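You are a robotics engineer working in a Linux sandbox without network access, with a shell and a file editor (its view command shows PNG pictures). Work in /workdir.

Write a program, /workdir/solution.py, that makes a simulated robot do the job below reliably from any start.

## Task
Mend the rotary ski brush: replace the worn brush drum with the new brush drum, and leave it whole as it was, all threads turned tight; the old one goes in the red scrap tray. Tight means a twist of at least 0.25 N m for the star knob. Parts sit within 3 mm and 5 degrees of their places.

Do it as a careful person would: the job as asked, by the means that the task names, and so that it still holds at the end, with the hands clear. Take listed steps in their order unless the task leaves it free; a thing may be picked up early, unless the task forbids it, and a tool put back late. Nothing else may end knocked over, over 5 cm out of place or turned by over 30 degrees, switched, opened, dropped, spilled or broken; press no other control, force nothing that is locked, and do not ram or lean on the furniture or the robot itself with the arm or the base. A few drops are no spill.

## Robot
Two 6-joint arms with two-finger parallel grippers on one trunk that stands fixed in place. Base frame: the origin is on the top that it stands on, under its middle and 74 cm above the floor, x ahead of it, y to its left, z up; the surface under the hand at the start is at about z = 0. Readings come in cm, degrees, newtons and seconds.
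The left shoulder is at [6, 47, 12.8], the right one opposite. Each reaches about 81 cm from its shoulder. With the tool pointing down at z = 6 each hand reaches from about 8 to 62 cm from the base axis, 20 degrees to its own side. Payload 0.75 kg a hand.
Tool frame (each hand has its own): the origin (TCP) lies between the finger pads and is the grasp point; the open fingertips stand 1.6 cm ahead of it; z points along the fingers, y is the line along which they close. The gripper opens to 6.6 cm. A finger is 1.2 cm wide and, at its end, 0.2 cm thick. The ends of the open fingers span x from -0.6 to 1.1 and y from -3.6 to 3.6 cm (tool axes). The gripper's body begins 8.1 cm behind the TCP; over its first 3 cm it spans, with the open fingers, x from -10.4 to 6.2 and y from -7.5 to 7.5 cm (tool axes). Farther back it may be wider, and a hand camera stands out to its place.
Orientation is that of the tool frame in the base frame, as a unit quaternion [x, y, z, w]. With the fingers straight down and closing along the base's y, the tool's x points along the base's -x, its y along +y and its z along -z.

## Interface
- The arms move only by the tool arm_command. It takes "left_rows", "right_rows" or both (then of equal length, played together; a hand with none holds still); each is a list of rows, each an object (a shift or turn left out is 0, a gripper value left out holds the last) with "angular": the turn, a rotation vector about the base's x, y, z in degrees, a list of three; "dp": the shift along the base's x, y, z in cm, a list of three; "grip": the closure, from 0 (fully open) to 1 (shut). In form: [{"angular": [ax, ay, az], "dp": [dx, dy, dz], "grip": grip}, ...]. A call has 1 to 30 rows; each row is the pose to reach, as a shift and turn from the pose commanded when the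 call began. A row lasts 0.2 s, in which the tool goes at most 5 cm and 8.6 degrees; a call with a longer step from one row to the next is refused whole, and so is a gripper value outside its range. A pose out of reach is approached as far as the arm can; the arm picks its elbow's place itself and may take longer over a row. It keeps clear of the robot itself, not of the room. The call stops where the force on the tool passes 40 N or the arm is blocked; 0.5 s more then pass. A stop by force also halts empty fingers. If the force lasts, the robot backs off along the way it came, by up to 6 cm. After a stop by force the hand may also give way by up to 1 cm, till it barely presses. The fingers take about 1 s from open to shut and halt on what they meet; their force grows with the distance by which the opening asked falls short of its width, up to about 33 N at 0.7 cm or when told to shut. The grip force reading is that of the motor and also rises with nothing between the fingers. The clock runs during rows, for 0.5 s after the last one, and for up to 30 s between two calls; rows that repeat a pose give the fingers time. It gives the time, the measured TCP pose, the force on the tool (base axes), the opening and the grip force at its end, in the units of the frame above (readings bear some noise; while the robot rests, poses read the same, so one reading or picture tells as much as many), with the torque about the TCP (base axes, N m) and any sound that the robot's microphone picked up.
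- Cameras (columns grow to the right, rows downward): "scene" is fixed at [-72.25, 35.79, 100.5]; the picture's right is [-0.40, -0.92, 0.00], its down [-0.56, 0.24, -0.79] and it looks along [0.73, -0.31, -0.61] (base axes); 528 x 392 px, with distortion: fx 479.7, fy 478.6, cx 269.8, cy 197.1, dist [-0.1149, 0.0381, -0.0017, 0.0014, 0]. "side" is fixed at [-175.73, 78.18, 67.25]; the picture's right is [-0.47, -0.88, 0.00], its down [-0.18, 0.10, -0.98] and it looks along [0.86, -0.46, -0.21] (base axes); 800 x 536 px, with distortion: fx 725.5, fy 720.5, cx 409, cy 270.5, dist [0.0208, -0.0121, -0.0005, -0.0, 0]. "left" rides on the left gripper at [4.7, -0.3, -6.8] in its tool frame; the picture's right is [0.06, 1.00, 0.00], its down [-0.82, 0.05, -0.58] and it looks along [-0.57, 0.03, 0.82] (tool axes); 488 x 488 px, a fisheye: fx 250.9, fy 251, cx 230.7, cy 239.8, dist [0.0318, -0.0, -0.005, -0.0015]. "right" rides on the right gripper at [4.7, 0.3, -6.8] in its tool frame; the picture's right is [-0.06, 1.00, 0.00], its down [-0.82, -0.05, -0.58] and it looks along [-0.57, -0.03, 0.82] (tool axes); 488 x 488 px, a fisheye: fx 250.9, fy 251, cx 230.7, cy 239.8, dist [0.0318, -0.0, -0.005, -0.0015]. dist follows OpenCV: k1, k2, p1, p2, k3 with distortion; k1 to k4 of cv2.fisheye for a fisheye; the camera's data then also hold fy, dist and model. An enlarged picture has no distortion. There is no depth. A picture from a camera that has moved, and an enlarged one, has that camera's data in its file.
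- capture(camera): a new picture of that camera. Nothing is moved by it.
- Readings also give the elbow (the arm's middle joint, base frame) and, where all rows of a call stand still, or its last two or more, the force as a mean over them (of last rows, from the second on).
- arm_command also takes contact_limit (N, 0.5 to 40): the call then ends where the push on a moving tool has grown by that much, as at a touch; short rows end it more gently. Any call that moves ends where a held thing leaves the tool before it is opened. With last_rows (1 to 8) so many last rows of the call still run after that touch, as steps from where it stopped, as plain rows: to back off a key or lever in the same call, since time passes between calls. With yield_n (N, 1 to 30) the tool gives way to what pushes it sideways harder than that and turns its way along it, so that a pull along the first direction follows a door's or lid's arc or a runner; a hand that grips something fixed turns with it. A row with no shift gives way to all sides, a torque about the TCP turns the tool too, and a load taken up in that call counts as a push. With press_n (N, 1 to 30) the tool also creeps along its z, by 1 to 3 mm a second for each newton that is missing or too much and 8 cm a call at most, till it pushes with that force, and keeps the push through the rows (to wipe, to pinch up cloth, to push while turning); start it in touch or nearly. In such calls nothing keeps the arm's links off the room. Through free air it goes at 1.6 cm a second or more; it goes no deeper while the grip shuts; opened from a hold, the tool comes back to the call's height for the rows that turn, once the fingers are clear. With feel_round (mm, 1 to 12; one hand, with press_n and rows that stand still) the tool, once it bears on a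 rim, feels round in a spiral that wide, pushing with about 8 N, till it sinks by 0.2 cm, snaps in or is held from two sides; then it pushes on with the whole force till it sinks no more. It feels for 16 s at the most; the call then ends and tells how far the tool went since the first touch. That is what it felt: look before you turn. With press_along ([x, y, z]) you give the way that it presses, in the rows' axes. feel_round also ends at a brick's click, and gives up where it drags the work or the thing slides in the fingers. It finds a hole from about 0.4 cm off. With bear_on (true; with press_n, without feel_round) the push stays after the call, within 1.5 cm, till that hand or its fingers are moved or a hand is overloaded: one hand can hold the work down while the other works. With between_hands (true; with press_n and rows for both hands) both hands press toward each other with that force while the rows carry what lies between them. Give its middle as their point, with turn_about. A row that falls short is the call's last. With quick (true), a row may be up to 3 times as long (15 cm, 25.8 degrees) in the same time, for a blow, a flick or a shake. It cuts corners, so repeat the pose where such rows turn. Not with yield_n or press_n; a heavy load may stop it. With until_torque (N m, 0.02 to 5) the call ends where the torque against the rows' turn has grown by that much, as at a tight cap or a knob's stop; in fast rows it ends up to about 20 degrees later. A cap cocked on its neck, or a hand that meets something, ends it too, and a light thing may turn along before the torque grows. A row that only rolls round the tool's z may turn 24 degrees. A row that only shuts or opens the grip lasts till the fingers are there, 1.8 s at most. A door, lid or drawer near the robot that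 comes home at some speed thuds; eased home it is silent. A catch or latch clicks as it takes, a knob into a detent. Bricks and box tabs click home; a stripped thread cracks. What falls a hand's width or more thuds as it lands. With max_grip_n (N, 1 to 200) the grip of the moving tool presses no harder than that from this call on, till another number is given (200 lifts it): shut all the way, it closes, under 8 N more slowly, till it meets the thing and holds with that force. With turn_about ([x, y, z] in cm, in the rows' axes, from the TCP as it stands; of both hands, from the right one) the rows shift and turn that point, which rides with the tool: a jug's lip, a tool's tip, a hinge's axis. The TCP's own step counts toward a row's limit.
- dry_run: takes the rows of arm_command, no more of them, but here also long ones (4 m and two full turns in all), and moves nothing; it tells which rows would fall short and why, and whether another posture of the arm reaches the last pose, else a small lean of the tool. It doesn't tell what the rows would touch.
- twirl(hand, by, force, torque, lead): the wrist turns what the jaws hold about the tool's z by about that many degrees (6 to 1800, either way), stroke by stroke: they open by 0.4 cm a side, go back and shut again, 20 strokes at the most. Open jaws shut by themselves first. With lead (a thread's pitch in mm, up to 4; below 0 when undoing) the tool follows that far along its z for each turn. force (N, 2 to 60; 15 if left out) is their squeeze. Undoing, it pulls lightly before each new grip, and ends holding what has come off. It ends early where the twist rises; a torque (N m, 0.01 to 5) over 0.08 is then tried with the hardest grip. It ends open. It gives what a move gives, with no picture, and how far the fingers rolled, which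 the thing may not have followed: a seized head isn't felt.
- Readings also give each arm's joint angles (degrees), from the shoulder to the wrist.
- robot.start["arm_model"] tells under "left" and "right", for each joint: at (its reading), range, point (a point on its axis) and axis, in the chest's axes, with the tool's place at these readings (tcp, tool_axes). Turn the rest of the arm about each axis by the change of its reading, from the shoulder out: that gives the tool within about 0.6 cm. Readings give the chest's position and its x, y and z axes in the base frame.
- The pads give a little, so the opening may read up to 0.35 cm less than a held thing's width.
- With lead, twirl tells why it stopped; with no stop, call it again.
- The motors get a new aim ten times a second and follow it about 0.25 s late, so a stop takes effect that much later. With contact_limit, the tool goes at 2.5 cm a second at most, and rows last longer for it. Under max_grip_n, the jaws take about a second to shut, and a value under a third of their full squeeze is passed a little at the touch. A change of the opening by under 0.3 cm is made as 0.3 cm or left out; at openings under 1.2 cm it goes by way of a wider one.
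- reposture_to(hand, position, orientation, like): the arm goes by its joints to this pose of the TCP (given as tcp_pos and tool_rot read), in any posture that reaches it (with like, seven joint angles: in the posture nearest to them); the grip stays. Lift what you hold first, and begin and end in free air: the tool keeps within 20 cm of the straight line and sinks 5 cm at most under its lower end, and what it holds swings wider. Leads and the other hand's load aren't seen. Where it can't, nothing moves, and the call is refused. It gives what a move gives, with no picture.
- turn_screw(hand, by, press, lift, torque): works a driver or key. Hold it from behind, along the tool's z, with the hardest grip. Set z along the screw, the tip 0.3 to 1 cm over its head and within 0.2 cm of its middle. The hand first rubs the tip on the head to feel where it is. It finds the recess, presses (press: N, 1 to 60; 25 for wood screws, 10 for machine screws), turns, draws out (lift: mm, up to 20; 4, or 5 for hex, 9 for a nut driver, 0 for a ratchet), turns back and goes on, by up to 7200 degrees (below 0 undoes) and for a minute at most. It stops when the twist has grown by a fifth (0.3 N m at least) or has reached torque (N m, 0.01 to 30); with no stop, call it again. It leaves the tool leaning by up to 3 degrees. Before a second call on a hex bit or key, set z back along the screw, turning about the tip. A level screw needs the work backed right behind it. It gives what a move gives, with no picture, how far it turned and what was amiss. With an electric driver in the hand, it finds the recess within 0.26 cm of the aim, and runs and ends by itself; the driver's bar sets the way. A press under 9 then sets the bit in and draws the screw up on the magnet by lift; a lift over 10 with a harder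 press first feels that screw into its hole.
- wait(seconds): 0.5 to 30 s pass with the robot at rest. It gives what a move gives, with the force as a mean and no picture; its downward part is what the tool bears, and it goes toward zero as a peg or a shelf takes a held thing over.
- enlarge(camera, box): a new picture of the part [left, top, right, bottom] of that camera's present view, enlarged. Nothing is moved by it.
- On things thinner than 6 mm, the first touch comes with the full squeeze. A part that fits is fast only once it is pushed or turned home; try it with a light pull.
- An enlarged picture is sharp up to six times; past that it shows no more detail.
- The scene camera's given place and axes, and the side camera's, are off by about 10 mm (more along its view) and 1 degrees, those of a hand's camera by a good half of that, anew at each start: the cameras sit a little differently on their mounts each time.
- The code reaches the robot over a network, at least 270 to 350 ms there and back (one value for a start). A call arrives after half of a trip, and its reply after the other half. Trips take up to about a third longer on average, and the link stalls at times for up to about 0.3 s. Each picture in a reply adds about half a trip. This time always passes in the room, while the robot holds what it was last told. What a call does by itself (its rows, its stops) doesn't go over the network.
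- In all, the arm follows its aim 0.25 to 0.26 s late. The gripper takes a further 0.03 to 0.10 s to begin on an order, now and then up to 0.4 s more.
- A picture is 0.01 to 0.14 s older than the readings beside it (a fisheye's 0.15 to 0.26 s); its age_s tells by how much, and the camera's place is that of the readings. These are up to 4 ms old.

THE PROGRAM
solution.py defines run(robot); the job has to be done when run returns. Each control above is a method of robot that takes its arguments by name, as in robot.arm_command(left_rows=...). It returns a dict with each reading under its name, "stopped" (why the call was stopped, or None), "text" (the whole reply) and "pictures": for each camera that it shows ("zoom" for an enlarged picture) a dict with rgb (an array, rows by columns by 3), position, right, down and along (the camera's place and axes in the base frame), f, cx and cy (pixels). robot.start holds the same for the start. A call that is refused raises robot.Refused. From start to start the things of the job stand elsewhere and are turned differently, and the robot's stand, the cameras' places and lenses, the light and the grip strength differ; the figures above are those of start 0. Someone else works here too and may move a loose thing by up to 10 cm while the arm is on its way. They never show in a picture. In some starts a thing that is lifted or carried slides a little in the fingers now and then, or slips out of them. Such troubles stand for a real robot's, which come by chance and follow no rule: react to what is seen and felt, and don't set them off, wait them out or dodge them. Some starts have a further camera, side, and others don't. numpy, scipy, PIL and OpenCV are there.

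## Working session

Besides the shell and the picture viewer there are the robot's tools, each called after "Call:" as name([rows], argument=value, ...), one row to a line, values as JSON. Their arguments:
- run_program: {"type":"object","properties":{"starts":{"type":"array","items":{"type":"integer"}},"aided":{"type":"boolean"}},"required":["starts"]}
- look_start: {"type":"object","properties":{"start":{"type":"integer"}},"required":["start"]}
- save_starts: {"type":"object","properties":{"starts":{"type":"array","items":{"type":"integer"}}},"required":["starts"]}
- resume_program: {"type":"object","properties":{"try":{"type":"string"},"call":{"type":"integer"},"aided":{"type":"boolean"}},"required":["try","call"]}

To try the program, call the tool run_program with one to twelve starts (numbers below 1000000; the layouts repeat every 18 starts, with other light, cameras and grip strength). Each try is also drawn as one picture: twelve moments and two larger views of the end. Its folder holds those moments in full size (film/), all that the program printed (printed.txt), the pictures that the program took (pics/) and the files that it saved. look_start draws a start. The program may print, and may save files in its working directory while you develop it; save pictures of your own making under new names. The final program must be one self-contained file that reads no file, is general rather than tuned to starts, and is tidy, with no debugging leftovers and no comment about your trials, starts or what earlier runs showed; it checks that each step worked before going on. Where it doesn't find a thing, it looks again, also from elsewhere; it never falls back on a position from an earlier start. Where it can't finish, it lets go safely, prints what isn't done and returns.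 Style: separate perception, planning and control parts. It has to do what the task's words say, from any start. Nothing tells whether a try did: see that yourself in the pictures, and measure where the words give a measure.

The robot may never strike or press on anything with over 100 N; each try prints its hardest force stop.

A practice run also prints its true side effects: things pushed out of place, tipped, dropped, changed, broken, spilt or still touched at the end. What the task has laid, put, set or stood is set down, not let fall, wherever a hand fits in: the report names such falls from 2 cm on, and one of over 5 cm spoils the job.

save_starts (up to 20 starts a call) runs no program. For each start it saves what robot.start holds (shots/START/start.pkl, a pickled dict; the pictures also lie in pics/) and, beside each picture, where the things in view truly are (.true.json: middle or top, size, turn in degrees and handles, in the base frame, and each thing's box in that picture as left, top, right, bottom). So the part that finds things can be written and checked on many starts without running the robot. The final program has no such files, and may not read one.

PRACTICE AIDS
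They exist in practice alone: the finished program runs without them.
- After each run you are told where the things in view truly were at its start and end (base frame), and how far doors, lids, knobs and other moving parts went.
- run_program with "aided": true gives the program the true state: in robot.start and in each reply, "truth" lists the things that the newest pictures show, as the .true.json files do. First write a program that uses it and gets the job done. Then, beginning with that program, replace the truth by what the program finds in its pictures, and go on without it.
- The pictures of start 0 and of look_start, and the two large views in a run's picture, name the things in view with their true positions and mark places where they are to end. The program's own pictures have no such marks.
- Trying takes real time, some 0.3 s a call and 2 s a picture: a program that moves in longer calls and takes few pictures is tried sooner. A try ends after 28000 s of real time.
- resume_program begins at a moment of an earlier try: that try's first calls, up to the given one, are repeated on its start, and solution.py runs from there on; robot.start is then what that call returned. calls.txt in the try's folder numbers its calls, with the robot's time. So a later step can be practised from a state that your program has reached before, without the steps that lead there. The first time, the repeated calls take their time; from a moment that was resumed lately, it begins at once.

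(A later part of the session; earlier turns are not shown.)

View /workdir/tmp/m.png

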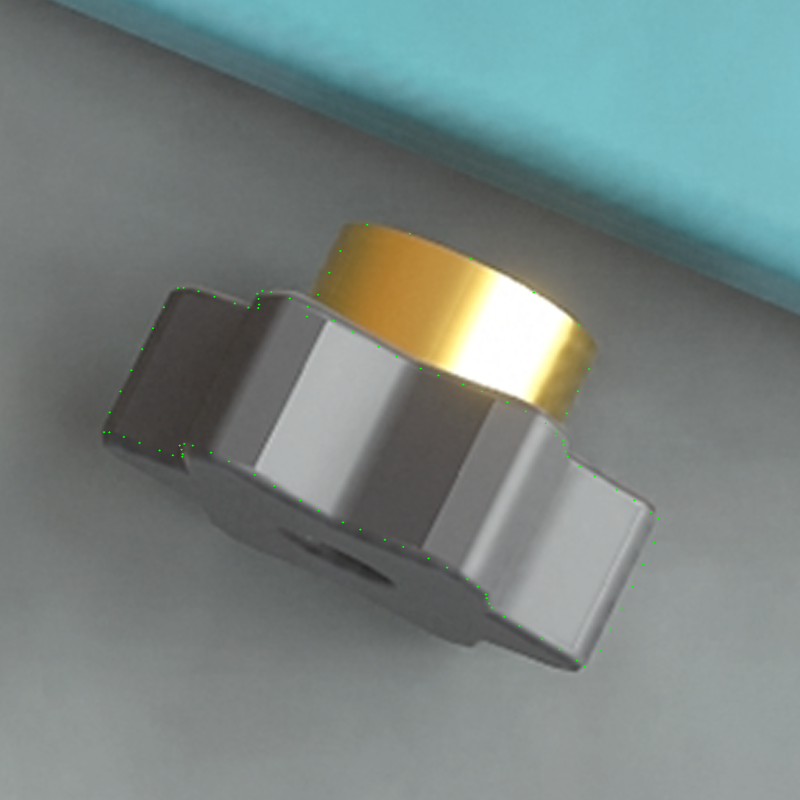

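```bash
cd /workdir && ls && wc -l src/*.py && ls dev old runs | head -120
```

```text
__pycache__
dev
old
pics
runs
shots
solution.py
src
start0
tmp
  179 src/10_geometry.py
  236 src/20_vision.py
  171 src/30_shapes.py
  193 src/35_finding.py
  215 src/50_arm.py
   34 src/55_calib.py
  238 src/60_planning.py
  577 src/70_job.py
 1843 total
dev:
base.py
build.sh
dbg.py
e1.py
e10.py
e11.py
e12.py
e13.py
e14.py
e15.py
e16.py
e17.py
e18.py
e19.py
e2.py
e20.py
e21.py
e3.py
e4.py
e5.py
e6.py
e7.py
e8.py
e9.py
ed.py
fingers.py
fingers2.py
fingers3.py
fr.py
fr2.py
geom.py
geom2.py
kin.py
lib.py
main.py
main_1.py
main_d.py
main_r.py
mont.py
plot.py
show.py
sum.sh
t1.py
t10.py
t11.py
t12.py
t13.py
t14.py
t15.py
t16.py
t17.py
t18.py
t19.py
t2.py
t20.py
t21.py
t22.py
t23.py
t3.py
t4.py
t5.py
t6.py
t7.py
t8.py
t9.py
top.py
v.py
vis.py

old:
src_0850
src_0930
src_1045
src_1145
src_1335

runs:
002_start1
003_start6
004_start6
005_start0
005_start1
005_start16
005_start6
006_start0
007_start6
008_start3
009_start1
009_start3
009_start6
009_start9
010_start3
011_start3
012_start3
013_start1
013_start6
014_start3
015_start6
016_start3
017_start3
018_start0
018_start10
018_start12
018_start15
018_start16
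018_start19
018_start2
018_start26
018_start31
018_start4
018_start7
018_start9
019_start3
020_start3
021_start3
022_start3
023_start3
024_start18
024_start20
```

```bash
cd /workdir && cat src/10_geometry.py src/20_vision.py
```

```text
import itertools
from dataclasses import dataclass, field, replace

import cv2
import numpy as np
from scipy.ndimage import distance_transform_edt, map_coordinates
from scipy.optimize import least_squares
from scipy.spatial.transform import Rotation


class Mishap(Exception):
    """A step did not work. It may be tried again."""


class NoRoom(Mishap):
    """The hand can't take any pose that would serve."""


# =============================================================================
# Geometry (cm and degrees; a pose is a 4 x 4 matrix)
# =============================================================================

UP = np.array([0.0, 0.0, 1.0])


def rotation(vector):
    return Rotation.from_rotvec(vector, degrees=True).as_matrix()


def turn_of(matrix):
    return Rotation.from_matrix(matrix[:3, :3]).as_rotvec(degrees=True)


def pose(position=(0, 0, 0), axes=None):
    result = np.eye(4)
    result[:3, 3] = position
    if axes is not None:
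        result[:3, :3] = axes
    return result


def upright(position, yaw=0.0):
    return pose(position, rotation(yaw * UP))


def nudge(six):
    """The pose of a shift (first three values) and a turn (last three)."""
    return pose(six[:3], rotation(six[3:]))


def gap(target, origin):
    """The shift and turn, in base axes, that lead from origin to target."""
    return np.r_[target[:3, 3] - origin[:3, 3], turn_of(target[:3, :3] @ origin[:3, :3].T)]


def moved(origin, shift=(0, 0, 0), turn=(0, 0, 0)):
    return pose(origin[:3, 3] + shift, rotation(turn) @ origin[:3, :3])


def swung(origin, pivot, angle):
    """A pose after a turn about the vertical through pivot."""
    return upright(pivot, angle) @ pose(-np.asarray(pivot)) @ origin


def at_height(transform, height):
    return moved(transform, (height - transform[2, 3]) * UP)


def plumbed(transform, height):
    """A tilted pose, set upright about the point at this height on its axis."""
    return upright(apply(transform, height * UP) - height * UP, yaw_of(transform))


def apart(first, second):
    """How far two poses are from each other, seen from above."""
    return np.linalg.norm(first[:2, 3] - second[:2, 3])


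def alike(first, second):
    """Whether two poses are within about 2 cm and 15 degrees of each other."""
    return np.abs((first - second)[:3] / (1, 1, 1, 8)).max() < 0.25


def apply(transform, points):
    return np.asarray(points, float) @ transform[:3, :3].T + transform[:3, 3]


def inverse(transform):
    return np.linalg.inv(transform)


def yaw_of(transform):
    return yaw_toward(transform[:3, 0])


def yaw_toward(direction):
    return np.degrees(np.arctan2(direction[1], direction[0]))


def tilt_of(transform):
    return np.degrees(np.arccos(np.clip(transform[2, 2], -1, 1)))


def wrap(angle, period=360.0):
    return (angle + period / 2) % period - period / 2


def heading(azimuth):
    return np.array([np.cos(np.radians(azimuth)), np.sin(np.radians(azimuth)), 0.0])


def leaning(azimuth, lean):
    """Tool axes with the wrist toward azimuth, the jaws level and the camera on top."""
    return rotation(azimuth * UP) @ rotation([0, lean + 180, 0])


def line(origin, target, step=2.5, turn_step=7.0):
    """Poses on the straight way from origin (left out) to target."""
    way = gap(target, origin)
    count = int(np.ceil(max(np.linalg.norm(way[:3]) / step, np.linalg.norm(way[3:]) / turn_step, 1)))
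    return [moved(origin, way[:3] * k / count, way[3:] * k / count) for k in range(1, count + 1)]


class Kinematics:
    """The right arm's chain, from the model that the robot gives."""

    def __init__(self, start):
        model = start["arm_model"]["right"]
        chest = np.array(start["chest position"])
        self.live = [k for k, axis in enumerate(model["axis"]) if any(axis)]
        self.zero = np.array(model["at"])[self.live]
        self.range = np.array(model["range"])[self.live]
        self.axes = np.array(model["axis"])[self.live]
        self.axes /= np.linalg.norm(self.axes, axis=1, keepdims=True)
        self.points = np.array(model["point"])[self.live] + chest
        tool_axes = Rotation.from_matrix(np.array(model["tool_axes"]).T).as_matrix()
        self.tool = pose(np.array(model["tcp"]) + chest, tool_axes)

    def chain(self, joints):
        """The tool's pose, and each joint's axis and point."""
        link = np.eye(4)
        axes, points = [], []
        turns = rotation(self.axes * (joints - self.zero)[:, None])
        for axis, point, turn in zip(self.axes, self.points, turns):
            axes.append(link[:3, :3] @ axis)
            points.append(link[:3, :3] @ point + link[:3, 3])
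            link = link @ pose(point - turn @ point, turn)
        return link @ self.tool, np.array(axes), np.array(points)

    def forward(self, joints):
        return self.chain(joints)[0]

    def jacobian(self, joints):
        tool, axes, points = self.chain(joints)
        return tool, np.vstack([np.radians(np.cross(axes, tool[:3, 3] - points)).T, axes.T])

    def solve(self, target, joints):
        """The joint angles near the given ones that reach target, or None."""
        joints = np.array(joints, float)
        for _ in range(30):
            tool, jacobian = self.jacobian(joints)
            error = gap(target, tool)
            if np.abs(error).max() < 1e-3:
                return joints
            step = np.linalg.solve(jacobian.T @ jacobian + 1e-6 * np.eye(6), jacobian.T @ error)
            joints += step * min(1.0, 25.0 / np.abs(step).max())
        return None

    def posture(self, target):
        """The joint angles that reach target with the elbow up and the wrist bent down, or None."""
        wrist = apply(target @ inverse(self.tool), self.points[4]) - self.points[0]
        joints = np.array([yaw_toward(wrist), 0, 90, 0, 90, 0])
        straight = self.forward(joints)
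        tilt = Rotation.align_vectors([target[:3, 2]], [straight[:3, 2]])[0].as_matrix()
        joints[5] = yaw_of((tilt @ straight[:3, :3]).T @ target[:3, :3]) * np.sign(self.axes[5] @ self.tool[:3, 2])
        joints = self.solve(target, joints)
        return None if joints is None else wrap(joints)


# =============================================================================
# Perception: pictures and the fitting of outlines to them
# =============================================================================

FAINT_EDGE = 0.015              # change of log colour per pixel, over the grain, at which an edge counts half


class View:
    """A picture with its lens and the pose of its camera."""

    def __init__(self, picture, camera=None):
        self.picture = picture
        self.rgb = picture["rgb"]
        axes = np.array([picture["right"], picture["down"], picture["along"]]).T
        self.stated = pose(picture["position"], Rotation.from_matrix(axes).as_matrix())
        self.camera = self.stated if camera is None else camera
        self.tone = cv2.GaussianBlur(np.log(self.rgb.astype(np.float32) + 12), (0, 0), 0.9)
        self.hidden = np.zeros(self.rgb.shape[:2], bool)

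    def pixels(self, points):
        """Where points, given in the camera's own axes, fall in the picture."""
        lens = self.picture
        x, y, z = np.moveaxis(points, -1, 0)
        if lens.get("model") == "fisheye":
            radius = np.hypot(x, y) + 1e-9
            angle = np.minimum(np.arctan2(radius, z), 1.45)
            scale = angle * np.polyval([*lens["dist"][::-1], 1], angle ** 2) / radius
            x, y = x * scale, y * scale
        else:
            x, y = x / np.maximum(z, 1e-3), y / np.maximum(z, 1e-3)
            if lens.get("model") == "radial":
                k1, k2, p1, p2, k3 = lens["dist"]
                r2 = np.minimum(x * x + y * y, 1.5)
                gain = np.polyval([k3, k2, k1, 1], r2)
                x, y = (x * gain + 2 * p1 * x * y + p2 * (r2 + 2 * x * x),
                        y * gain + 2 * p2 * x * y + p1 * (r2 + 2 * y * y))
        return np.stack([lens["f"] * x + lens["cx"], lens.get("fy", lens["f"]) * y + lens["cy"]], -1)

    def project(self, points):
        return self.pixels(apply(inverse(self.camera), points))

    def shows(self, pixels, margin=2):
        size = np.array(self.rgb.shape[1::-1])
        return ((pixels > margin) & (pixels < size - 1 - margin)).all(-1) & ~self.hidden[self.index(pixels)]

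    def hide(self, corners):
        """Marks what lies behind the convex body with these corners as not shown."""
        edges = np.concatenate([np.linspace(a, b, 6) for a, b in itertools.combinations(corners, 2)])
        mask = np.zeros(self.hidden.shape, np.uint8)
        cv2.fillConvexPoly(mask, cv2.convexHull(np.clip(self.project(edges), -1e4, 1e4).astype(np.int32)), 1)
        self.hidden |= cv2.dilate(mask, np.ones((13, 13), np.uint8)) > 0

    def scale(self, point):
        """Pixels to the centimetre at a point."""
        return self.picture["f"] / np.linalg.norm(point - self.camera[:3, 3])

    def index(self, pixels):
        column, row = np.moveaxis(np.clip(np.rint(pixels), 0, np.array(self.rgb.shape[1::-1]) - 1), -1, 0).astype(int)
        return row, column

    def within(self, mask, points):
        pixels = self.project(points)
        return self.shows(pixels) & mask[self.index(pixels)]

    def trace(self, points, ahead):
        """An outline's pixels, and there its unit directions along and outward."""
        pixels = self.project(points)
        along = self.project(ahead) - pixels
        along /= np.linalg.norm(along, axis=-1, keepdims=True) + 1e-12
        return pixels, along, np.stack([-along[..., 1], along[..., 0]], -1)

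    def edges(self, outline, reach):
        """The few strongest edges within reach pixels across each point of an outline: their offsets and merits."""
        pixels, along, outward = self.trace(outline.points, outline.ahead)
        steps = np.arange(-max(reach, 10) - 1, max(reach, 10) + 1.01, 0.5)
        across = pixels[:, None] + steps[None, :, None] * outward[:, None]
        profile = sum(sample(self.tone, across + side * along[:, None]) for side in (-2.4, -0.8, 0.8, 2.4)) / 4
        slope = profile[:, 2:] - profile[:, :-2]
        strength = np.linalg.norm(slope, axis=2)
        before, at, after = strength[:, :-2], strength[:, 1:-1], strength[:, 2:]
        offsets = steps[2:-2] + 0.25 * np.clip((before - after) / (before - 2 * at + after - 1e-9), -1, 1)
        expected = np.einsum("nsc,nc->ns", slope[:, 1:-1], outline.contrast) > 0.015
        faint = FAINT_EDGE + 2 * np.percentile(strength, 30, axis=1, keepdims=True)
        merits = (at >= after) * (at > before) * (np.abs(offsets) < reach) * at ** 3 / (at ** 3 + faint ** 3)
        merits *= np.where(expected | ~outline.contrast.any(1)[:, None], 1, 0.7) * self.shows(pixels)[:, None]
        best = np.argsort(-merits, axis=1)[:, :3 + reach // 6]
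        return np.take_along_axis(offsets, best, 1), np.take_along_axis(merits, best, 1)

    def gradient(self, blur):
        tone = cv2.GaussianBlur(self.tone, (0, 0), blur)
        return [cv2.Sobel(tone, cv2.CV_32F, k, 1 - k) * blur / 8 for k in (1, 0)]

    def matcher(self, outline, blur):
        """A function that tells how well the picture's gradients follow each of many placings of an outline."""
        dx, dy = self.gradient(blur)
        groups = []
        for contrast in np.unique(outline.contrast, axis=0):
            if contrast.any():
                gx, gy = dx @ contrast, dy @ contrast
                field = np.dstack([gx, gy]) / np.sqrt(gx * gx + gy * gy + (0.08 if is_hue(contrast) else 0.02) ** 2)[..., None]
            else:
                xx, xy, yy = (dx * dx).mean(2), (dx * dy).mean(2), (dy * dy).mean(2)
                field = np.dstack([xx - yy, 2 * xy]) / (xx + yy + 0.01 ** 2)[..., None]
            groups.append(((outline.contrast == contrast).all(1), 1 if contrast.any() else 2, field @ (1, -1j)))

        def match(points, ahead):
            pixels, _, outward = self.trace(points, ahead)
            score = np.zeros(points.shape[:2])
            for some, power, field in groups:
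                score[:, some] = (field[self.index(pixels[:, some])] * (outward[:, some] @ (1, 1j)) ** power).real
            return mean_of_shown(score, self.shows(pixels))

        return match


def mean_of_shown(values, shown):
    return (values * shown).sum(-1) / np.maximum(shown.sum(-1), 0.45 * shown.shape[-1])


def sample(image, pixels):
    pixels = pixels.astype(np.float32)
    return cv2.remap(image, pixels[..., 0], pixels[..., 1], cv2.INTER_LINEAR, borderMode=cv2.BORDER_REPLICATE)


@dataclass
class Outline:
    """Points on edges, a point just ahead of each, and the change of log colour outward (0: any)."""
    points: np.ndarray
    ahead: np.ndarray
    contrast: np.ndarray

    def __add__(self, other):
        return Outline(*(np.concatenate([a, b]) for a, b in zip(vars(self).values(), vars(other).values())))

    def __getitem__(self, some):
        return Outline(self.points[some], self.ahead[some], self.contrast[some])

    def at(self, transform):
        return Outline(apply(transform, self.points), apply(transform, self.ahead), self.contrast)


ANY = (0, 0, 0)
TEAL = (1, -0.5, -0.5)
ORANGE = (-1, 0.3, 0.7)
BLUE = (0.8, 0.2, -1)
RED = (-1, 0.5, 0.5)
DARK = (0.33, 0.33, 0.33)
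LIGHT = (-0.33, -0.33, -0.33)


def is_hue(contrast):
    return np.any(contrast) and abs(np.sum(contrast)) < 0.1


def polyline(corners, count, contrast=ANY, closed=False):
    corners = np.array(corners, float)
    first, second = (corners, np.roll(corners, -1, 0)) if closed else (corners[:-1], corners[1:])
    share = (0.08 + 0.84 * (np.arange(count) + 0.5) / count)[:, None]
    points, ahead = ((first[:, None] + (share + lead) * (second - first)[:, None]).reshape(-1, 3) for lead in (0, 1e-3))
    return Outline(points, ahead, np.tile(np.array(contrast, float), (len(points), 1)))


def circle(radius, height, count, contrast=ANY, span=(0, 360)):
    angles = span[0] + (np.arange(count) + 0.5) / count * (span[1] - span[0])
    points, ahead = (np.array([radius * heading(a + lead) + height * UP for a in angles]) for lead in (0, 0.05))
    return Outline(points, ahead, np.tile(np.array(contrast, float), (count, 1)))


def rectangle(length, width, height, count, contrast=ANY):
    corners = [(x * length / 2, y * width / 2, height) for x, y in ((1, -1), (1, 1), (-1, 1), (-1, -1))]
    return polyline(corners, count, contrast, closed=True)


def best_step(offsets, merits, slopes, stiffness, values, reach):
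    """The change of some values that lays most points on an edge, when the points move by slopes.
    An outline has several edges near it, so this is tried from many starts."""
    doubt = np.linalg.inv(slopes.T @ slopes / len(slopes) / (0.25 * reach) ** 2 + stiffness)
    steps = np.random.default_rng(0).multivariate_normal(0 * values, doubt, 12 * reach)
    steps[0] = 0
    for scale in np.geomspace(max(reach / 4, 1), 0.8, 7):
        support = merits / (1 + ((offsets - (steps @ slopes.T)[..., None]) / scale) ** 2) ** 2
        nearest = support.argmax(2)[..., None]
        weight, aim = (np.take_along_axis(a, nearest, 2) for a in (support, offsets[None]))
        steps = np.linalg.solve(slopes.T @ (weight * slopes) + stiffness,
                                slopes.T @ (weight * aim) - (stiffness @ values)[:, None])[..., 0]
    return steps[np.argmax(weight.sum((1, 2)) - 0.5 * ((values + steps) ** 2 @ stiffness).sum(1))]


def fit_pose(view, outline, guess, spread, reaches, pivot=(0, 0, 0)):
    """The pose at which an outline lies on edges, and the share of it that does.
    It is sought about as far from guess as spread: three shifts, then the turns about pivot
    round the picture's width, round the level line across that, and round the vertical."""
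    centre = guess @ pose(pivot)
    axes = rotation(yaw_of(view.camera) * UP)
    stiffness = np.diag(1 / np.array(spread, float) ** 2)

    def placed(values):
        return moved(centre, values[:3], axes @ values[3:]) @ pose(-np.array(pivot))

    values = np.zeros(6)
    for reach in reaches:
        laid = outline.at(placed(values))
        pixels, _, outward = view.trace(laid.points, laid.ahead)
        shifts = [view.project(apply(placed(values + 1e-3 * unit), outline.points)) - pixels for unit in np.eye(6)]
        slopes = (np.array(shifts) * outward).sum(2).T / 1e-3
        values = values + best_step(*view.edges(laid, reach), slopes, stiffness, values, reach)
    laid = outline.at(placed(values))
    offsets, merits = view.edges(laid, 3)
    hits = (merits * (np.abs(offsets) < 1.3)).max(1)
    return placed(values), float(mean_of_shown(hits, view.shows(view.project(laid.points))))


def pose_scores(view, outline, guess, shifts, yaws, blur, count):
    """How well an outline matches at all the given yaws (rows) and shifts (columns) about guess."""
    outline = outline[::max(1, len(outline.points) // count)]
    match, scores = view.matcher(outline, blur), []
    for yaw in yaws:
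        turned = outline.at(moved(guess, turn=yaw * UP))
        for some in np.array_split(shifts[:, None], 1 + len(shifts) // 1000):
            scores.append(match(turned.points + some, turned.ahead + some))
    return np.concatenate(scores).reshape(len(yaws), -1)


def search_pose(view, outline, guess, shifts, yaws=(0,), blur=2.0, count=70):
    """The best of those poses, and its score."""
    scores = pose_scores(view, outline, guess, shifts, yaws, blur, count)
    yaw, shift = np.unravel_index(scores.argmax(), scores.shape)
    return moved(guess, shifts[shift], yaws[yaw] * UP), float(scores.max())


def grid(*axes):
    """All the combinations of offsets; each axis is given as (extent, step)."""
    spans = [np.arange(-round(extent / step), round(extent / step) + 1) * step for extent, step in axes]
    return np.array(list(itertools.product(*spans)))
```

```bash
cd /workdir && cat src/30_shapes.py src/35_finding.py
```

```text
# =============================================================================
# Perception: the shapes of the fingers and of the parts
# =============================================================================

FINGER_EDGES = (                                     # in tool axes, y counted from the fingertip
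    ((0.739, 0.007, 1.6), (-0.255, -0.013, 1.6), 6),
    ((-0.255, -0.013, 1.6), (-2.076, 0.509, -3.42), 16),
    ((0.742, 0.173, 1.6), (1.604, 2.069, -2.62), 14),
    ((0.739, 0.007, 1.6), (1.861, 0.604, -4.02), 10),
    ((0.037, 0.201, -0.32), (-1.224, 0.553, -3.92), 6),
    ((0.142, 0.209, -0.32), (1.081, 0.616, -4.62), 6),
)
FINGER_CORNERS = ((0.74, 0, 1.6), (-0.26, 0, 1.6), (-3, 0.7, -6), (-3, 4, -6), (1.9, 2.1, -2.6), (2.6, 3.5, -5.5))


def finger_outline(opening):
    edges = [polyline([a, b], count) for a, b, count in FINGER_EDGES]
    finger = sum(edges[1:], edges[0]).at(pose([0, opening / 2, 0]))
    return finger + finger.at(np.diag([1, -1, 1, 1]))


def star_outline(height):
    lobe = ((0, 2.065), (9.2, 1.94), (18.25, 1.655), (30, 1.48), (41.75, 1.655), (50.8, 1.94))
    corners = [radius * heading(60 * k + angle) + height * UP for k in range(6) for angle, radius in lobe]
    return polyline(corners, 2, closed=True)


def guard_outline(height):
    return (circle(3.9, height, 50, ORANGE, (-5, 185))
            + polyline([(-3.86, -0.675, height), (-2.2, -0.995, height)], 6, ORANGE)
            + polyline([(2.2, -0.995, height), (3.86, -0.675, height)], 6, ORANGE))


def hexagon(radius, height, contrast):
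    return polyline([radius * heading(60 * k) + height * UP for k in range(6)], 4, contrast, closed=True)


def drum_outline(core, bristles):
    return circle(1.87, 7, 40, core) + circle(2.69, 6.6, 40, bristles) + hexagon(0.62, 7, DARK)


def flanks(first, last, half_width, height, count, contrast):
    """The two sides of a round body that lies along x."""
    side = polyline([(first, -half_width, height), (last, -half_width, height)], count, contrast)
    return side + side.at(upright((first + last, 0, 0), 180))


def arch(x, radius, bulge, contrast):
    """Its end: a half circle that bulges up (1) or down (-1)."""
    spokes = [heading(angle) * radius for angle in np.linspace(-75, 75, 1 + int(5 * radius))]
    return polyline([(x, np.sign(x) * aside, bulge * up) for up, aside, _ in spokes], 1, contrast)


@dataclass(frozen=True, eq=False)
class Thing:
    """What is known of a thing beforehand. Its origin is the middle of its foot."""
    name: str
    outline: Outline        # its edges as seen from above
    face: float             # the height of most of those
    period: float           # the turn after which it looks the same; 0 for a round thing
    size: tuple             # half length, half width, rounding, height

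    @property
    def radius(self):
        return np.hypot(*self.size[:2]) + self.size[2]

    @property
    def fallen(self):
        return self is not forms_of(self)[0]


@dataclass(frozen=True, eq=False)
class Part(Thing):
    """A thing that sits on the stand's shaft. Once fallen, its origin is under its middle and x is toward its top."""
    seat: float             # the height of its foot there
    width: float            # what the jaws read when they hold it
    grasp: float            # how far over its foot the TCP then is
    pinch: tuple            # for a hold by the fingertips: how far from its foot, how deep, the least and most lean
    setback: float = 0      # how far back from its axis the TCP is in the usual grasp
    bore: float = 0         # how far over its foot its bore begins
    key: float = 0          # the turn from one way that it fits to the next; 0 if any will do
    flats: float = 0        # the turn from one way to grip it to the next; 0 if any will do
    lie: np.ndarray = field(default_factory=pose)       # where its foot and axis are, if it has fallen

    @property
    def hull(self):
        """Points round its foot and round its face."""
        whole = forms_of(self)[0]
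        rim = np.array([whole.radius * heading(azimuth) for azimuth in range(0, 360, 30)])
        return apply(self.lie, np.r_[[(0, 0, 0)], rim, rim + whole.face * UP])


ARM_FOOT = np.array([6.0, -47.0, 0.0])
ROBOT_BLOCKS = [(upright((0, 0, 0)), (0, 0, 5.5, 60)),              # the trunk
                (upright(ARM_FOOT), (0, 0, 10, 3)), (upright(ARM_FOOT), (0, 0, 6, 20))]
SHAFT_TIP = 13.2
SHAFT_SIZE = (0, 0, 0.8, SHAFT_TIP)
THREAD = 0.72                   # how far the knob is from its seat when it leaves the thread
TRAY_FLOOR = 0.4
TRAY_WALLS = [(upright(reach * heading(turn), turn), (0.2, 13 - reach, 0, 3))
              for turn, reach in ((0, 6.8), (90, 5.8), (180, 6.8), (270, 5.8))]
PLATE_TOP = 1.8
PLATE = rectangle(14, 11, 1.26, 20, TEAL)

STAND = Thing("stand", PLATE, 1.26, 180, (7, 5.5, 0, PLATE_TOP))
WHOLE_BRUSH = Thing("brush", PLATE + guard_outline(11.28), 1.26, 360, STAND.size)
TRAY = Thing("scrap tray", rectangle(14, 12, 3, 16, RED), 3, 180, (7, 6, 0, 3))
KNOB = Part("star knob", star_outline(2.22) + circle(0.49, 2.3, 16), 2.22, 60, (0, 0, 2.1, 2.3),
            seat=12.4, width=3.55, grasp=1.7, pinch=(1.6, 0.35, -170, 180), flats=60)
GUARD = Part("dust guard", guard_outline(8.08) + circle(0.445, 9.2, 16), 8.08, 360, (0, 0, 3.9, 9.2),
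             seat=3.2, width=2.18, grasp=9.6, pinch=(8.6, 0.5, -80, 70), setback=0.85, bore=7.8, key=360)
DISC = Part("clamp disc", circle(2.17, 1.17, 60) + circle(0.51, 1.2, 20), 1.2, 0, (0, 0, 2.2, 1.2),
            seat=9.8, width=4.28, grasp=1.55, pinch=(0.75, 0.3, -70, 70), setback=0.6)
WORN_DRUM = Part("worn drum", drum_outline(ANY, ANY), 7, 60, (0, 0, 2.7, 7),
                 seat=2.8, width=5.2, grasp=5.5, pinch=(4.6, 1.4, -130, 130))
NEW_DRUM = replace(WORN_DRUM, name="new drum", outline=drum_outline(BLUE, LIGHT), key=60)
PARTS = (KNOB, GUARD, DISC, WORN_DRUM, NEW_DRUM)


def along_x(part, roll):
    """The pose of a part whose middle is the origin and whose axis is x."""
    return pose((-part.size[3] / 2, 0, 0), rotation([0, 90, 0]) @ rotation(roll * UP))


def fallen(part, outline, tilt, height, roll=0, period=360):
    """A part tilted this far with its middle at this height. The outline is given with its axis along x."""
    axis = pose(height * UP, rotation([0, tilt - 90, 0]))
    outline, lie = outline.at(axis), axis @ along_x(part, roll)
    length, _, top = replace(part, lie=lie).hull.max(0)
    return replace(part, outline=outline, face=outline.points[:, 2].mean(), period=period,
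                   size=(length, part.radius, 0, min(top, 2 * height + 2.5)), lie=lie)


def fallen_guards():
    """On its back, and on its face."""
    both = (flanks(-4.6, 3.48, 3.87, 0.5, 14, ORANGE)
            + flanks(3.8, 4.6, 1.19, 0, 3, ORANGE) + arch(4.6, 1.19, 1, ORANGE))
    trough = (arch(-4.6, 3.65, -1, ORANGE) + polyline([(3.48, -3.84, 0.68), (3.48, -1.5, 1.13)], 6, ORANGE)
              + polyline([(3.48, 1.5, 1.13), (3.48, 3.84, 0.68)], 6, ORANGE))
    dome = arch(-4.6, 3.9, 1, ORANGE) + arch(3.48, 3.9, 1, ORANGE)
    return [fallen(GUARD, both + trough, 90, 3.9, roll=-90), fallen(GUARD, both + dome, 84, 1.17, roll=90)]


def fallen_drums(drum, contrast):
    """On its side, and propped up on something."""
    outline = flanks(-3, 3, 2.68, 0.2, 16, contrast) + arch(3.1, 2.68, 1, contrast) + arch(-3.1, 2.68, 1, contrast)
    return [fallen(drum, outline, 90, 2.7, period=180), fallen(drum, outline, 65, 3.8)]


def fallen_knobs():
    """On two lobes, on two lobes and its brass stem, and upside down."""
    turned = along_x(KNOB, 90)
    stars = (star_outline(2.22) + star_outline(0.98)).at(turned)
    side = (stars[stars.points[:, 2] > 0] + flanks(-0.2, 1.1, 2.07, 0, 6, ANY)
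            + flanks(-1.15, -0.25, 1.05, 0, 4, ANY) + arch(-1.15, 1.05, 1, ANY))
    underside = (circle(1.05, 0, 30, ORANGE) + star_outline(0.98)).at(turned @ np.diag([1, -1, 1, 1]))
    return [fallen(KNOB, side, 90, 1.8, roll=90), fallen(KNOB, KNOB.outline.at(turned), 50, 1.55, roll=90),
            fallen(KNOB, underside, 180, 1.15, roll=90, period=60)]


def forms_of(thing):
    """All the ways in which a thing may be found: upright first, then on its side."""
    return [form for form in FORMS if form.name == thing.name] or [thing]


FORMS = list(PARTS)
FORMS += [*fallen_guards(), *fallen_drums(WORN_DRUM, ANY), *fallen_drums(NEW_DRUM, LIGHT), *fallen_knobs(),
          fallen(DISC, DISC.outline.at(along_x(DISC, 0)), 27, 1.5)]
LOOKALIKES = {WORN_DRUM: NEW_DRUM, KNOB: forms_of(KNOB)[-1]}        # each is told by not having the other's hue


# =============================================================================
# Perception: finding things, and the bare top between them
# =============================================================================

MAP_CORNER = np.array([-15.0, -90.0])
MAP_SIZE = (95, 120)            # cells of 1 cm
CLUTTER_HEIGHT = 28.0           # what is neither bare top nor a known thing is taken to be this tall
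OVER_ALL = CLUTTER_HEIGHT + 2
REACH = 62.0                    # how far from the arm's foot a thing is sought
SURE = 0.58                     # a thing is seen when this share of its outline lies on edges


def bare_pixels(view):
    """The pixels that show the bare top: the largest region without edges."""
    tone = cv2.GaussianBlur(view.tone, (0, 0), 1.0)
    slope = np.hypot(*(cv2.Sobel(tone, cv2.CV_32F, k, 1 - k) / 8 for k in (0, 1))).max(2)
    light = view.rgb.max(2)
    smooth = (slope < max(0.02, 4.5 * np.percentile(slope[light > 25], 25))) & ~view.hidden & (light > 12)
    smooth = cv2.morphologyEx(smooth.astype(np.uint8), cv2.MORPH_OPEN, np.ones((5, 5), np.uint8))
    _, labels, stats, _ = cv2.connectedComponentsWithStats(smooth, connectivity=4)
    return labels == 1 + stats[1:, cv2.CC_STAT_AREA].argmax()


def likely_pixels(view, thing):
    """The pixels where the middle of the thing may be: off the bare top, and by its hue if it has one."""
    bare, contrast = bare_pixels(view), thing.outline.contrast[0]
    if not is_hue(contrast):
        return ~bare
    hue = view.tone @ np.float32(contrast)
    return ~bare & (distance_transform_edt(hue > np.median(hue[bare]) - 0.3) < 4 * max(thing.size[:3]))


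def block_distance(points, place, size):
    """How far points are from an upright block with rounded corners."""
    local = apply(inverse(place), points)
    beyond = np.abs(local[..., :2]) - size[:2]
    aside = np.linalg.norm(np.maximum(beyond, 0), axis=-1) + np.minimum(beyond.max(-1), 0) - size[2]
    return column_distance(aside, local[..., 2] - size[3])


def column_distance(aside, above):
    return np.hypot(np.maximum(aside, 0), np.maximum(above, 0)) + np.minimum(np.maximum(aside, above), 0)


def signed_distance(mask):
    return distance_transform_edt(~mask) - distance_transform_edt(mask)


def look_up(field, points):
    return map_coordinates(field, np.moveaxis(points[..., :2] - MAP_CORNER, -1, 0), order=1, mode="nearest")


class Table:
    """Where the known things are, and a map of what else takes up room."""

    def __init__(self):
        self.places = {}                                    # of what stands on the top
        self.stack = [WORN_DRUM, DISC, GUARD, KNOB]         # what sits on the shaft, from below
        self.cells = np.dstack([np.moveaxis(np.indices(MAP_SIZE), 0, -1) + MAP_CORNER, np.zeros(MAP_SIZE)])
        self.bare = np.zeros(MAP_SIZE, bool)
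        self.free = self.bare                               # bare, or taken up by nothing but known things
        self.clutter = np.full(MAP_SIZE, 99.0)

    def seat(self, part):
        return at_height(self.places[STAND], part.seat)

    def form_of(self, part):
        """The form in which a part is on the top, or None if it is not known to be there."""
        return next((form for form in forms_of(part) if form in self.places), None)

    def forget(self, part):
        self.places.pop(self.form_of(part), None)
        if part in self.stack:
            self.stack.remove(part)

    def blocks(self, ignore=()):
        blocks = ROBOT_BLOCKS + [(place, thing.size) for thing, place in self.places.items() if thing not in (*ignore, TRAY)]
        if TRAY in self.places:
            blocks += [(self.places[TRAY] @ place, size) for place, size in TRAY_WALLS]
        if STAND in self.places and STAND not in ignore:
            blocks += [(self.places[STAND], SHAFT_SIZE)] + [(self.seat(part), part.size) for part in self.stack]
        return blocks

    def distance(self, points, ignore=()):
        """How far points are from all that stands on the top."""
        clutter = column_distance(look_up(self.clutter, points), points[..., 2] - CLUTTER_HEIGHT)
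        return np.min([clutter] + [block_distance(points, *block) for block in self.blocks(ignore)], 0)

    def grounded(self, points):
        """Points set down on what is under them: the stand's plate, the tray's floor or the top."""
        points = np.array(points) * (1, 1, 0)
        for thing, height in ((STAND, PLATE_TOP), (TRAY, TRAY_FLOOR)):
            if thing in self.places:
                points[..., 2] += height * (block_distance(points, self.places[thing], (*thing.size[:3], 9)) < 0)
        return points

    def map_bare(self, views):
        self.free = self.bare = np.any([view.within(bare_pixels(view), self.cells) for view in views], 0)
        self.clutter = np.full(MAP_SIZE, 99.0)

    def map_clutter(self):
        known = np.any([block_distance(self.cells + 0.5 * UP, *block) < 3.5 for block in self.blocks()], 0)
        self.free = self.bare | known | (self.grounded(self.cells)[..., 2] > 0)
        cores = signed_distance(~self.free) < -3.5
        self.clutter = signed_distance(cores) - 3.0

    def spots(self, view, thing, step):
        """Points on the top, this far apart, where the map and the picture allow that the thing stands."""
        points = grid((47, step), (60, step), (0, 1)) + np.r_[MAP_CORNER + np.array(MAP_SIZE) / 2, 0]
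        points = points[look_up(signed_distance(self.free), points) < 1.5 + max(thing.size[:3])]
        points = points[(look_up(self.clutter, points) > -1) & (np.linalg.norm(points - ARM_FOOT, axis=1) < REACH)]
        for other, place in self.places.items():
            if other not in forms_of(thing) and isinstance(other, Part):
                points = points[np.linalg.norm(points[:, :2] - place[:2, 3], axis=1) > 2.5]
        if isinstance(thing, Part):
            points = self.grounded(points)
        rays = np.linspace(points + thing.face * UP, view.camera[:3, 3], 12)
        hidden = ((look_up(self.clutter, rays) < -3) & (rays[..., 2] < CLUTTER_HEIGHT)).any(0)
        return points[view.within(likely_pixels(view, thing), rays[0]) & ~hidden]


def rough_places(thing, view, table):
    """The few places at which one wide picture suggests the thing."""
    step = np.clip(max(thing.size[:3]) / 4.5, 0.5, 1.0)
    spots, yaws = table.spots(view, thing, step), np.arange(0, thing.period or 10, 10)
    if len(spots):
        scores = pose_scores(view, thing.outline, np.eye(4), spots, yaws, blur=3 * step, count=28)
        for _ in range(4):
            yaw, spot = np.unravel_index(scores.argmax(), scores.shape)
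            if scores[yaw, spot] > 0.2:
                yield upright(spots[spot], yaws[yaw])
            scores[:, np.linalg.norm(spots - spots[spot], axis=1) < 3] = 0


def likely_places(forms, views, table):
    """The places at which a thing may be in one of these forms, first those on which wide pictures agree best."""
    near = grid((1.8, 0.3), (1.8, 0.3), (0, 1))
    found = []
    for form, guess in [(form, guess) for form in forms for view in views for guess in rough_places(form, view, table)]:
        checks = [(*search_pose(view, form.outline, guess, near, (-5, 0, 5), blur=1.2), view) for view in views]
        found.append((sum(max(score, 0) ** 3 for _, score, _ in checks), form, *max(checks, key=lambda check: check[1])))
    places = []
    for _, form, guess, score, view in sorted(found, key=lambda entry: -entry[0]):
        if score > 0.3 and all(apart(guess, place) > 3 for place in places):
            place, _ = fit_pose(view, form.outline, guess, (1, 1, 0.01, 0.01, 0.01, 10), (4, 3))
            places.append(upright(place[:3, 3], yaw_of(place)))
    return places


def has_its_hue(view, thing, place):
    """Whether the picture shows the thing's hue just inside its outline."""
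    hue = thing.outline.contrast[0]
    if not is_hue(hue):
        other = LOOKALIKES.get(thing)
        return other is None or not has_its_hue(view, other, moved(place, (thing.face - other.face) * UP))
    outline = thing.outline[(thing.outline.contrast == hue).all(1)].at(place)
    pixels, _, outward = view.trace(outline.points, outline.ahead)
    inside = sample(view.tone, (pixels - 4 * outward)[None])[0]
    return mean_of_shown(inside @ hue < -0.3, view.shows(pixels)) > 0.4


def fit_thing(view, thing, guess, reach, rise=0.0, turn=30.0, tilt=(0, 0)):
    """The pose that best fits a thing to a close picture, and how sure that is. It is sought within reach of guess
    sideways, within rise up and down, and turned and tilted (forward, sideways) by about so many degrees."""
    face = thing.face * UP
    step = max(reach / 14, 0.05)
    turn, tilt = min(turn, thing.period / 2), (8, 8) if thing.fallen else tilt
    yaws = grid((turn, 6))[:, 0]
    if thing is WHOLE_BRUSH:                    # its plate looks the same either way round
        yaws = np.r_[yaws, yaws + 180]
    shifts = grid((reach, step), (reach, step), (rise, 0.4))
    blur = max(1.5, 0.5 * step * view.scale(apply(guess, face)))
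    rough, _ = search_pose(view, thing.outline, guess, shifts, yaws, blur, count=45)
    spread = np.array([1, 1, max(rise, 0.15), *tilt, min(turn, 30)]) + 0.005
    found, share = fit_pose(view, thing.outline, rough, spread, (24, 18, 12, 8, 4)[0 if tilt[1] else 2:], face)
    to_camera = view.camera[:3, 3] - apply(found, face)
    from_above = to_camera @ found[:3, 2] > 0.4 * np.linalg.norm(to_camera)
    at_its_height = abs(found[2, 3] - guess[2, 3]) < rise + 0.03 * max(13, np.linalg.norm(to_camera))
    plausible = from_above and at_its_height and has_its_hue(view, thing, found)
    return found if any(tilt) else plumbed(found, thing.face), share * plausible


def identify(view, forms, guess, **leeway):
    """Which of these forms a close picture shows near guess, and its pose; None for the pose if it shows none."""
    fits = [(form, *fit_thing(view, form, guess, **leeway)) for form in forms]
    form, place, share = max(fits, key=lambda fit: fit[2] + 0.1 * (fit[2] > SURE and not fit[0].fallen))
    return form, place if share > SURE else None


def sight(view, thing, guess, **leeway):
    return identify(view, [thing], guess, **leeway)[1]
```

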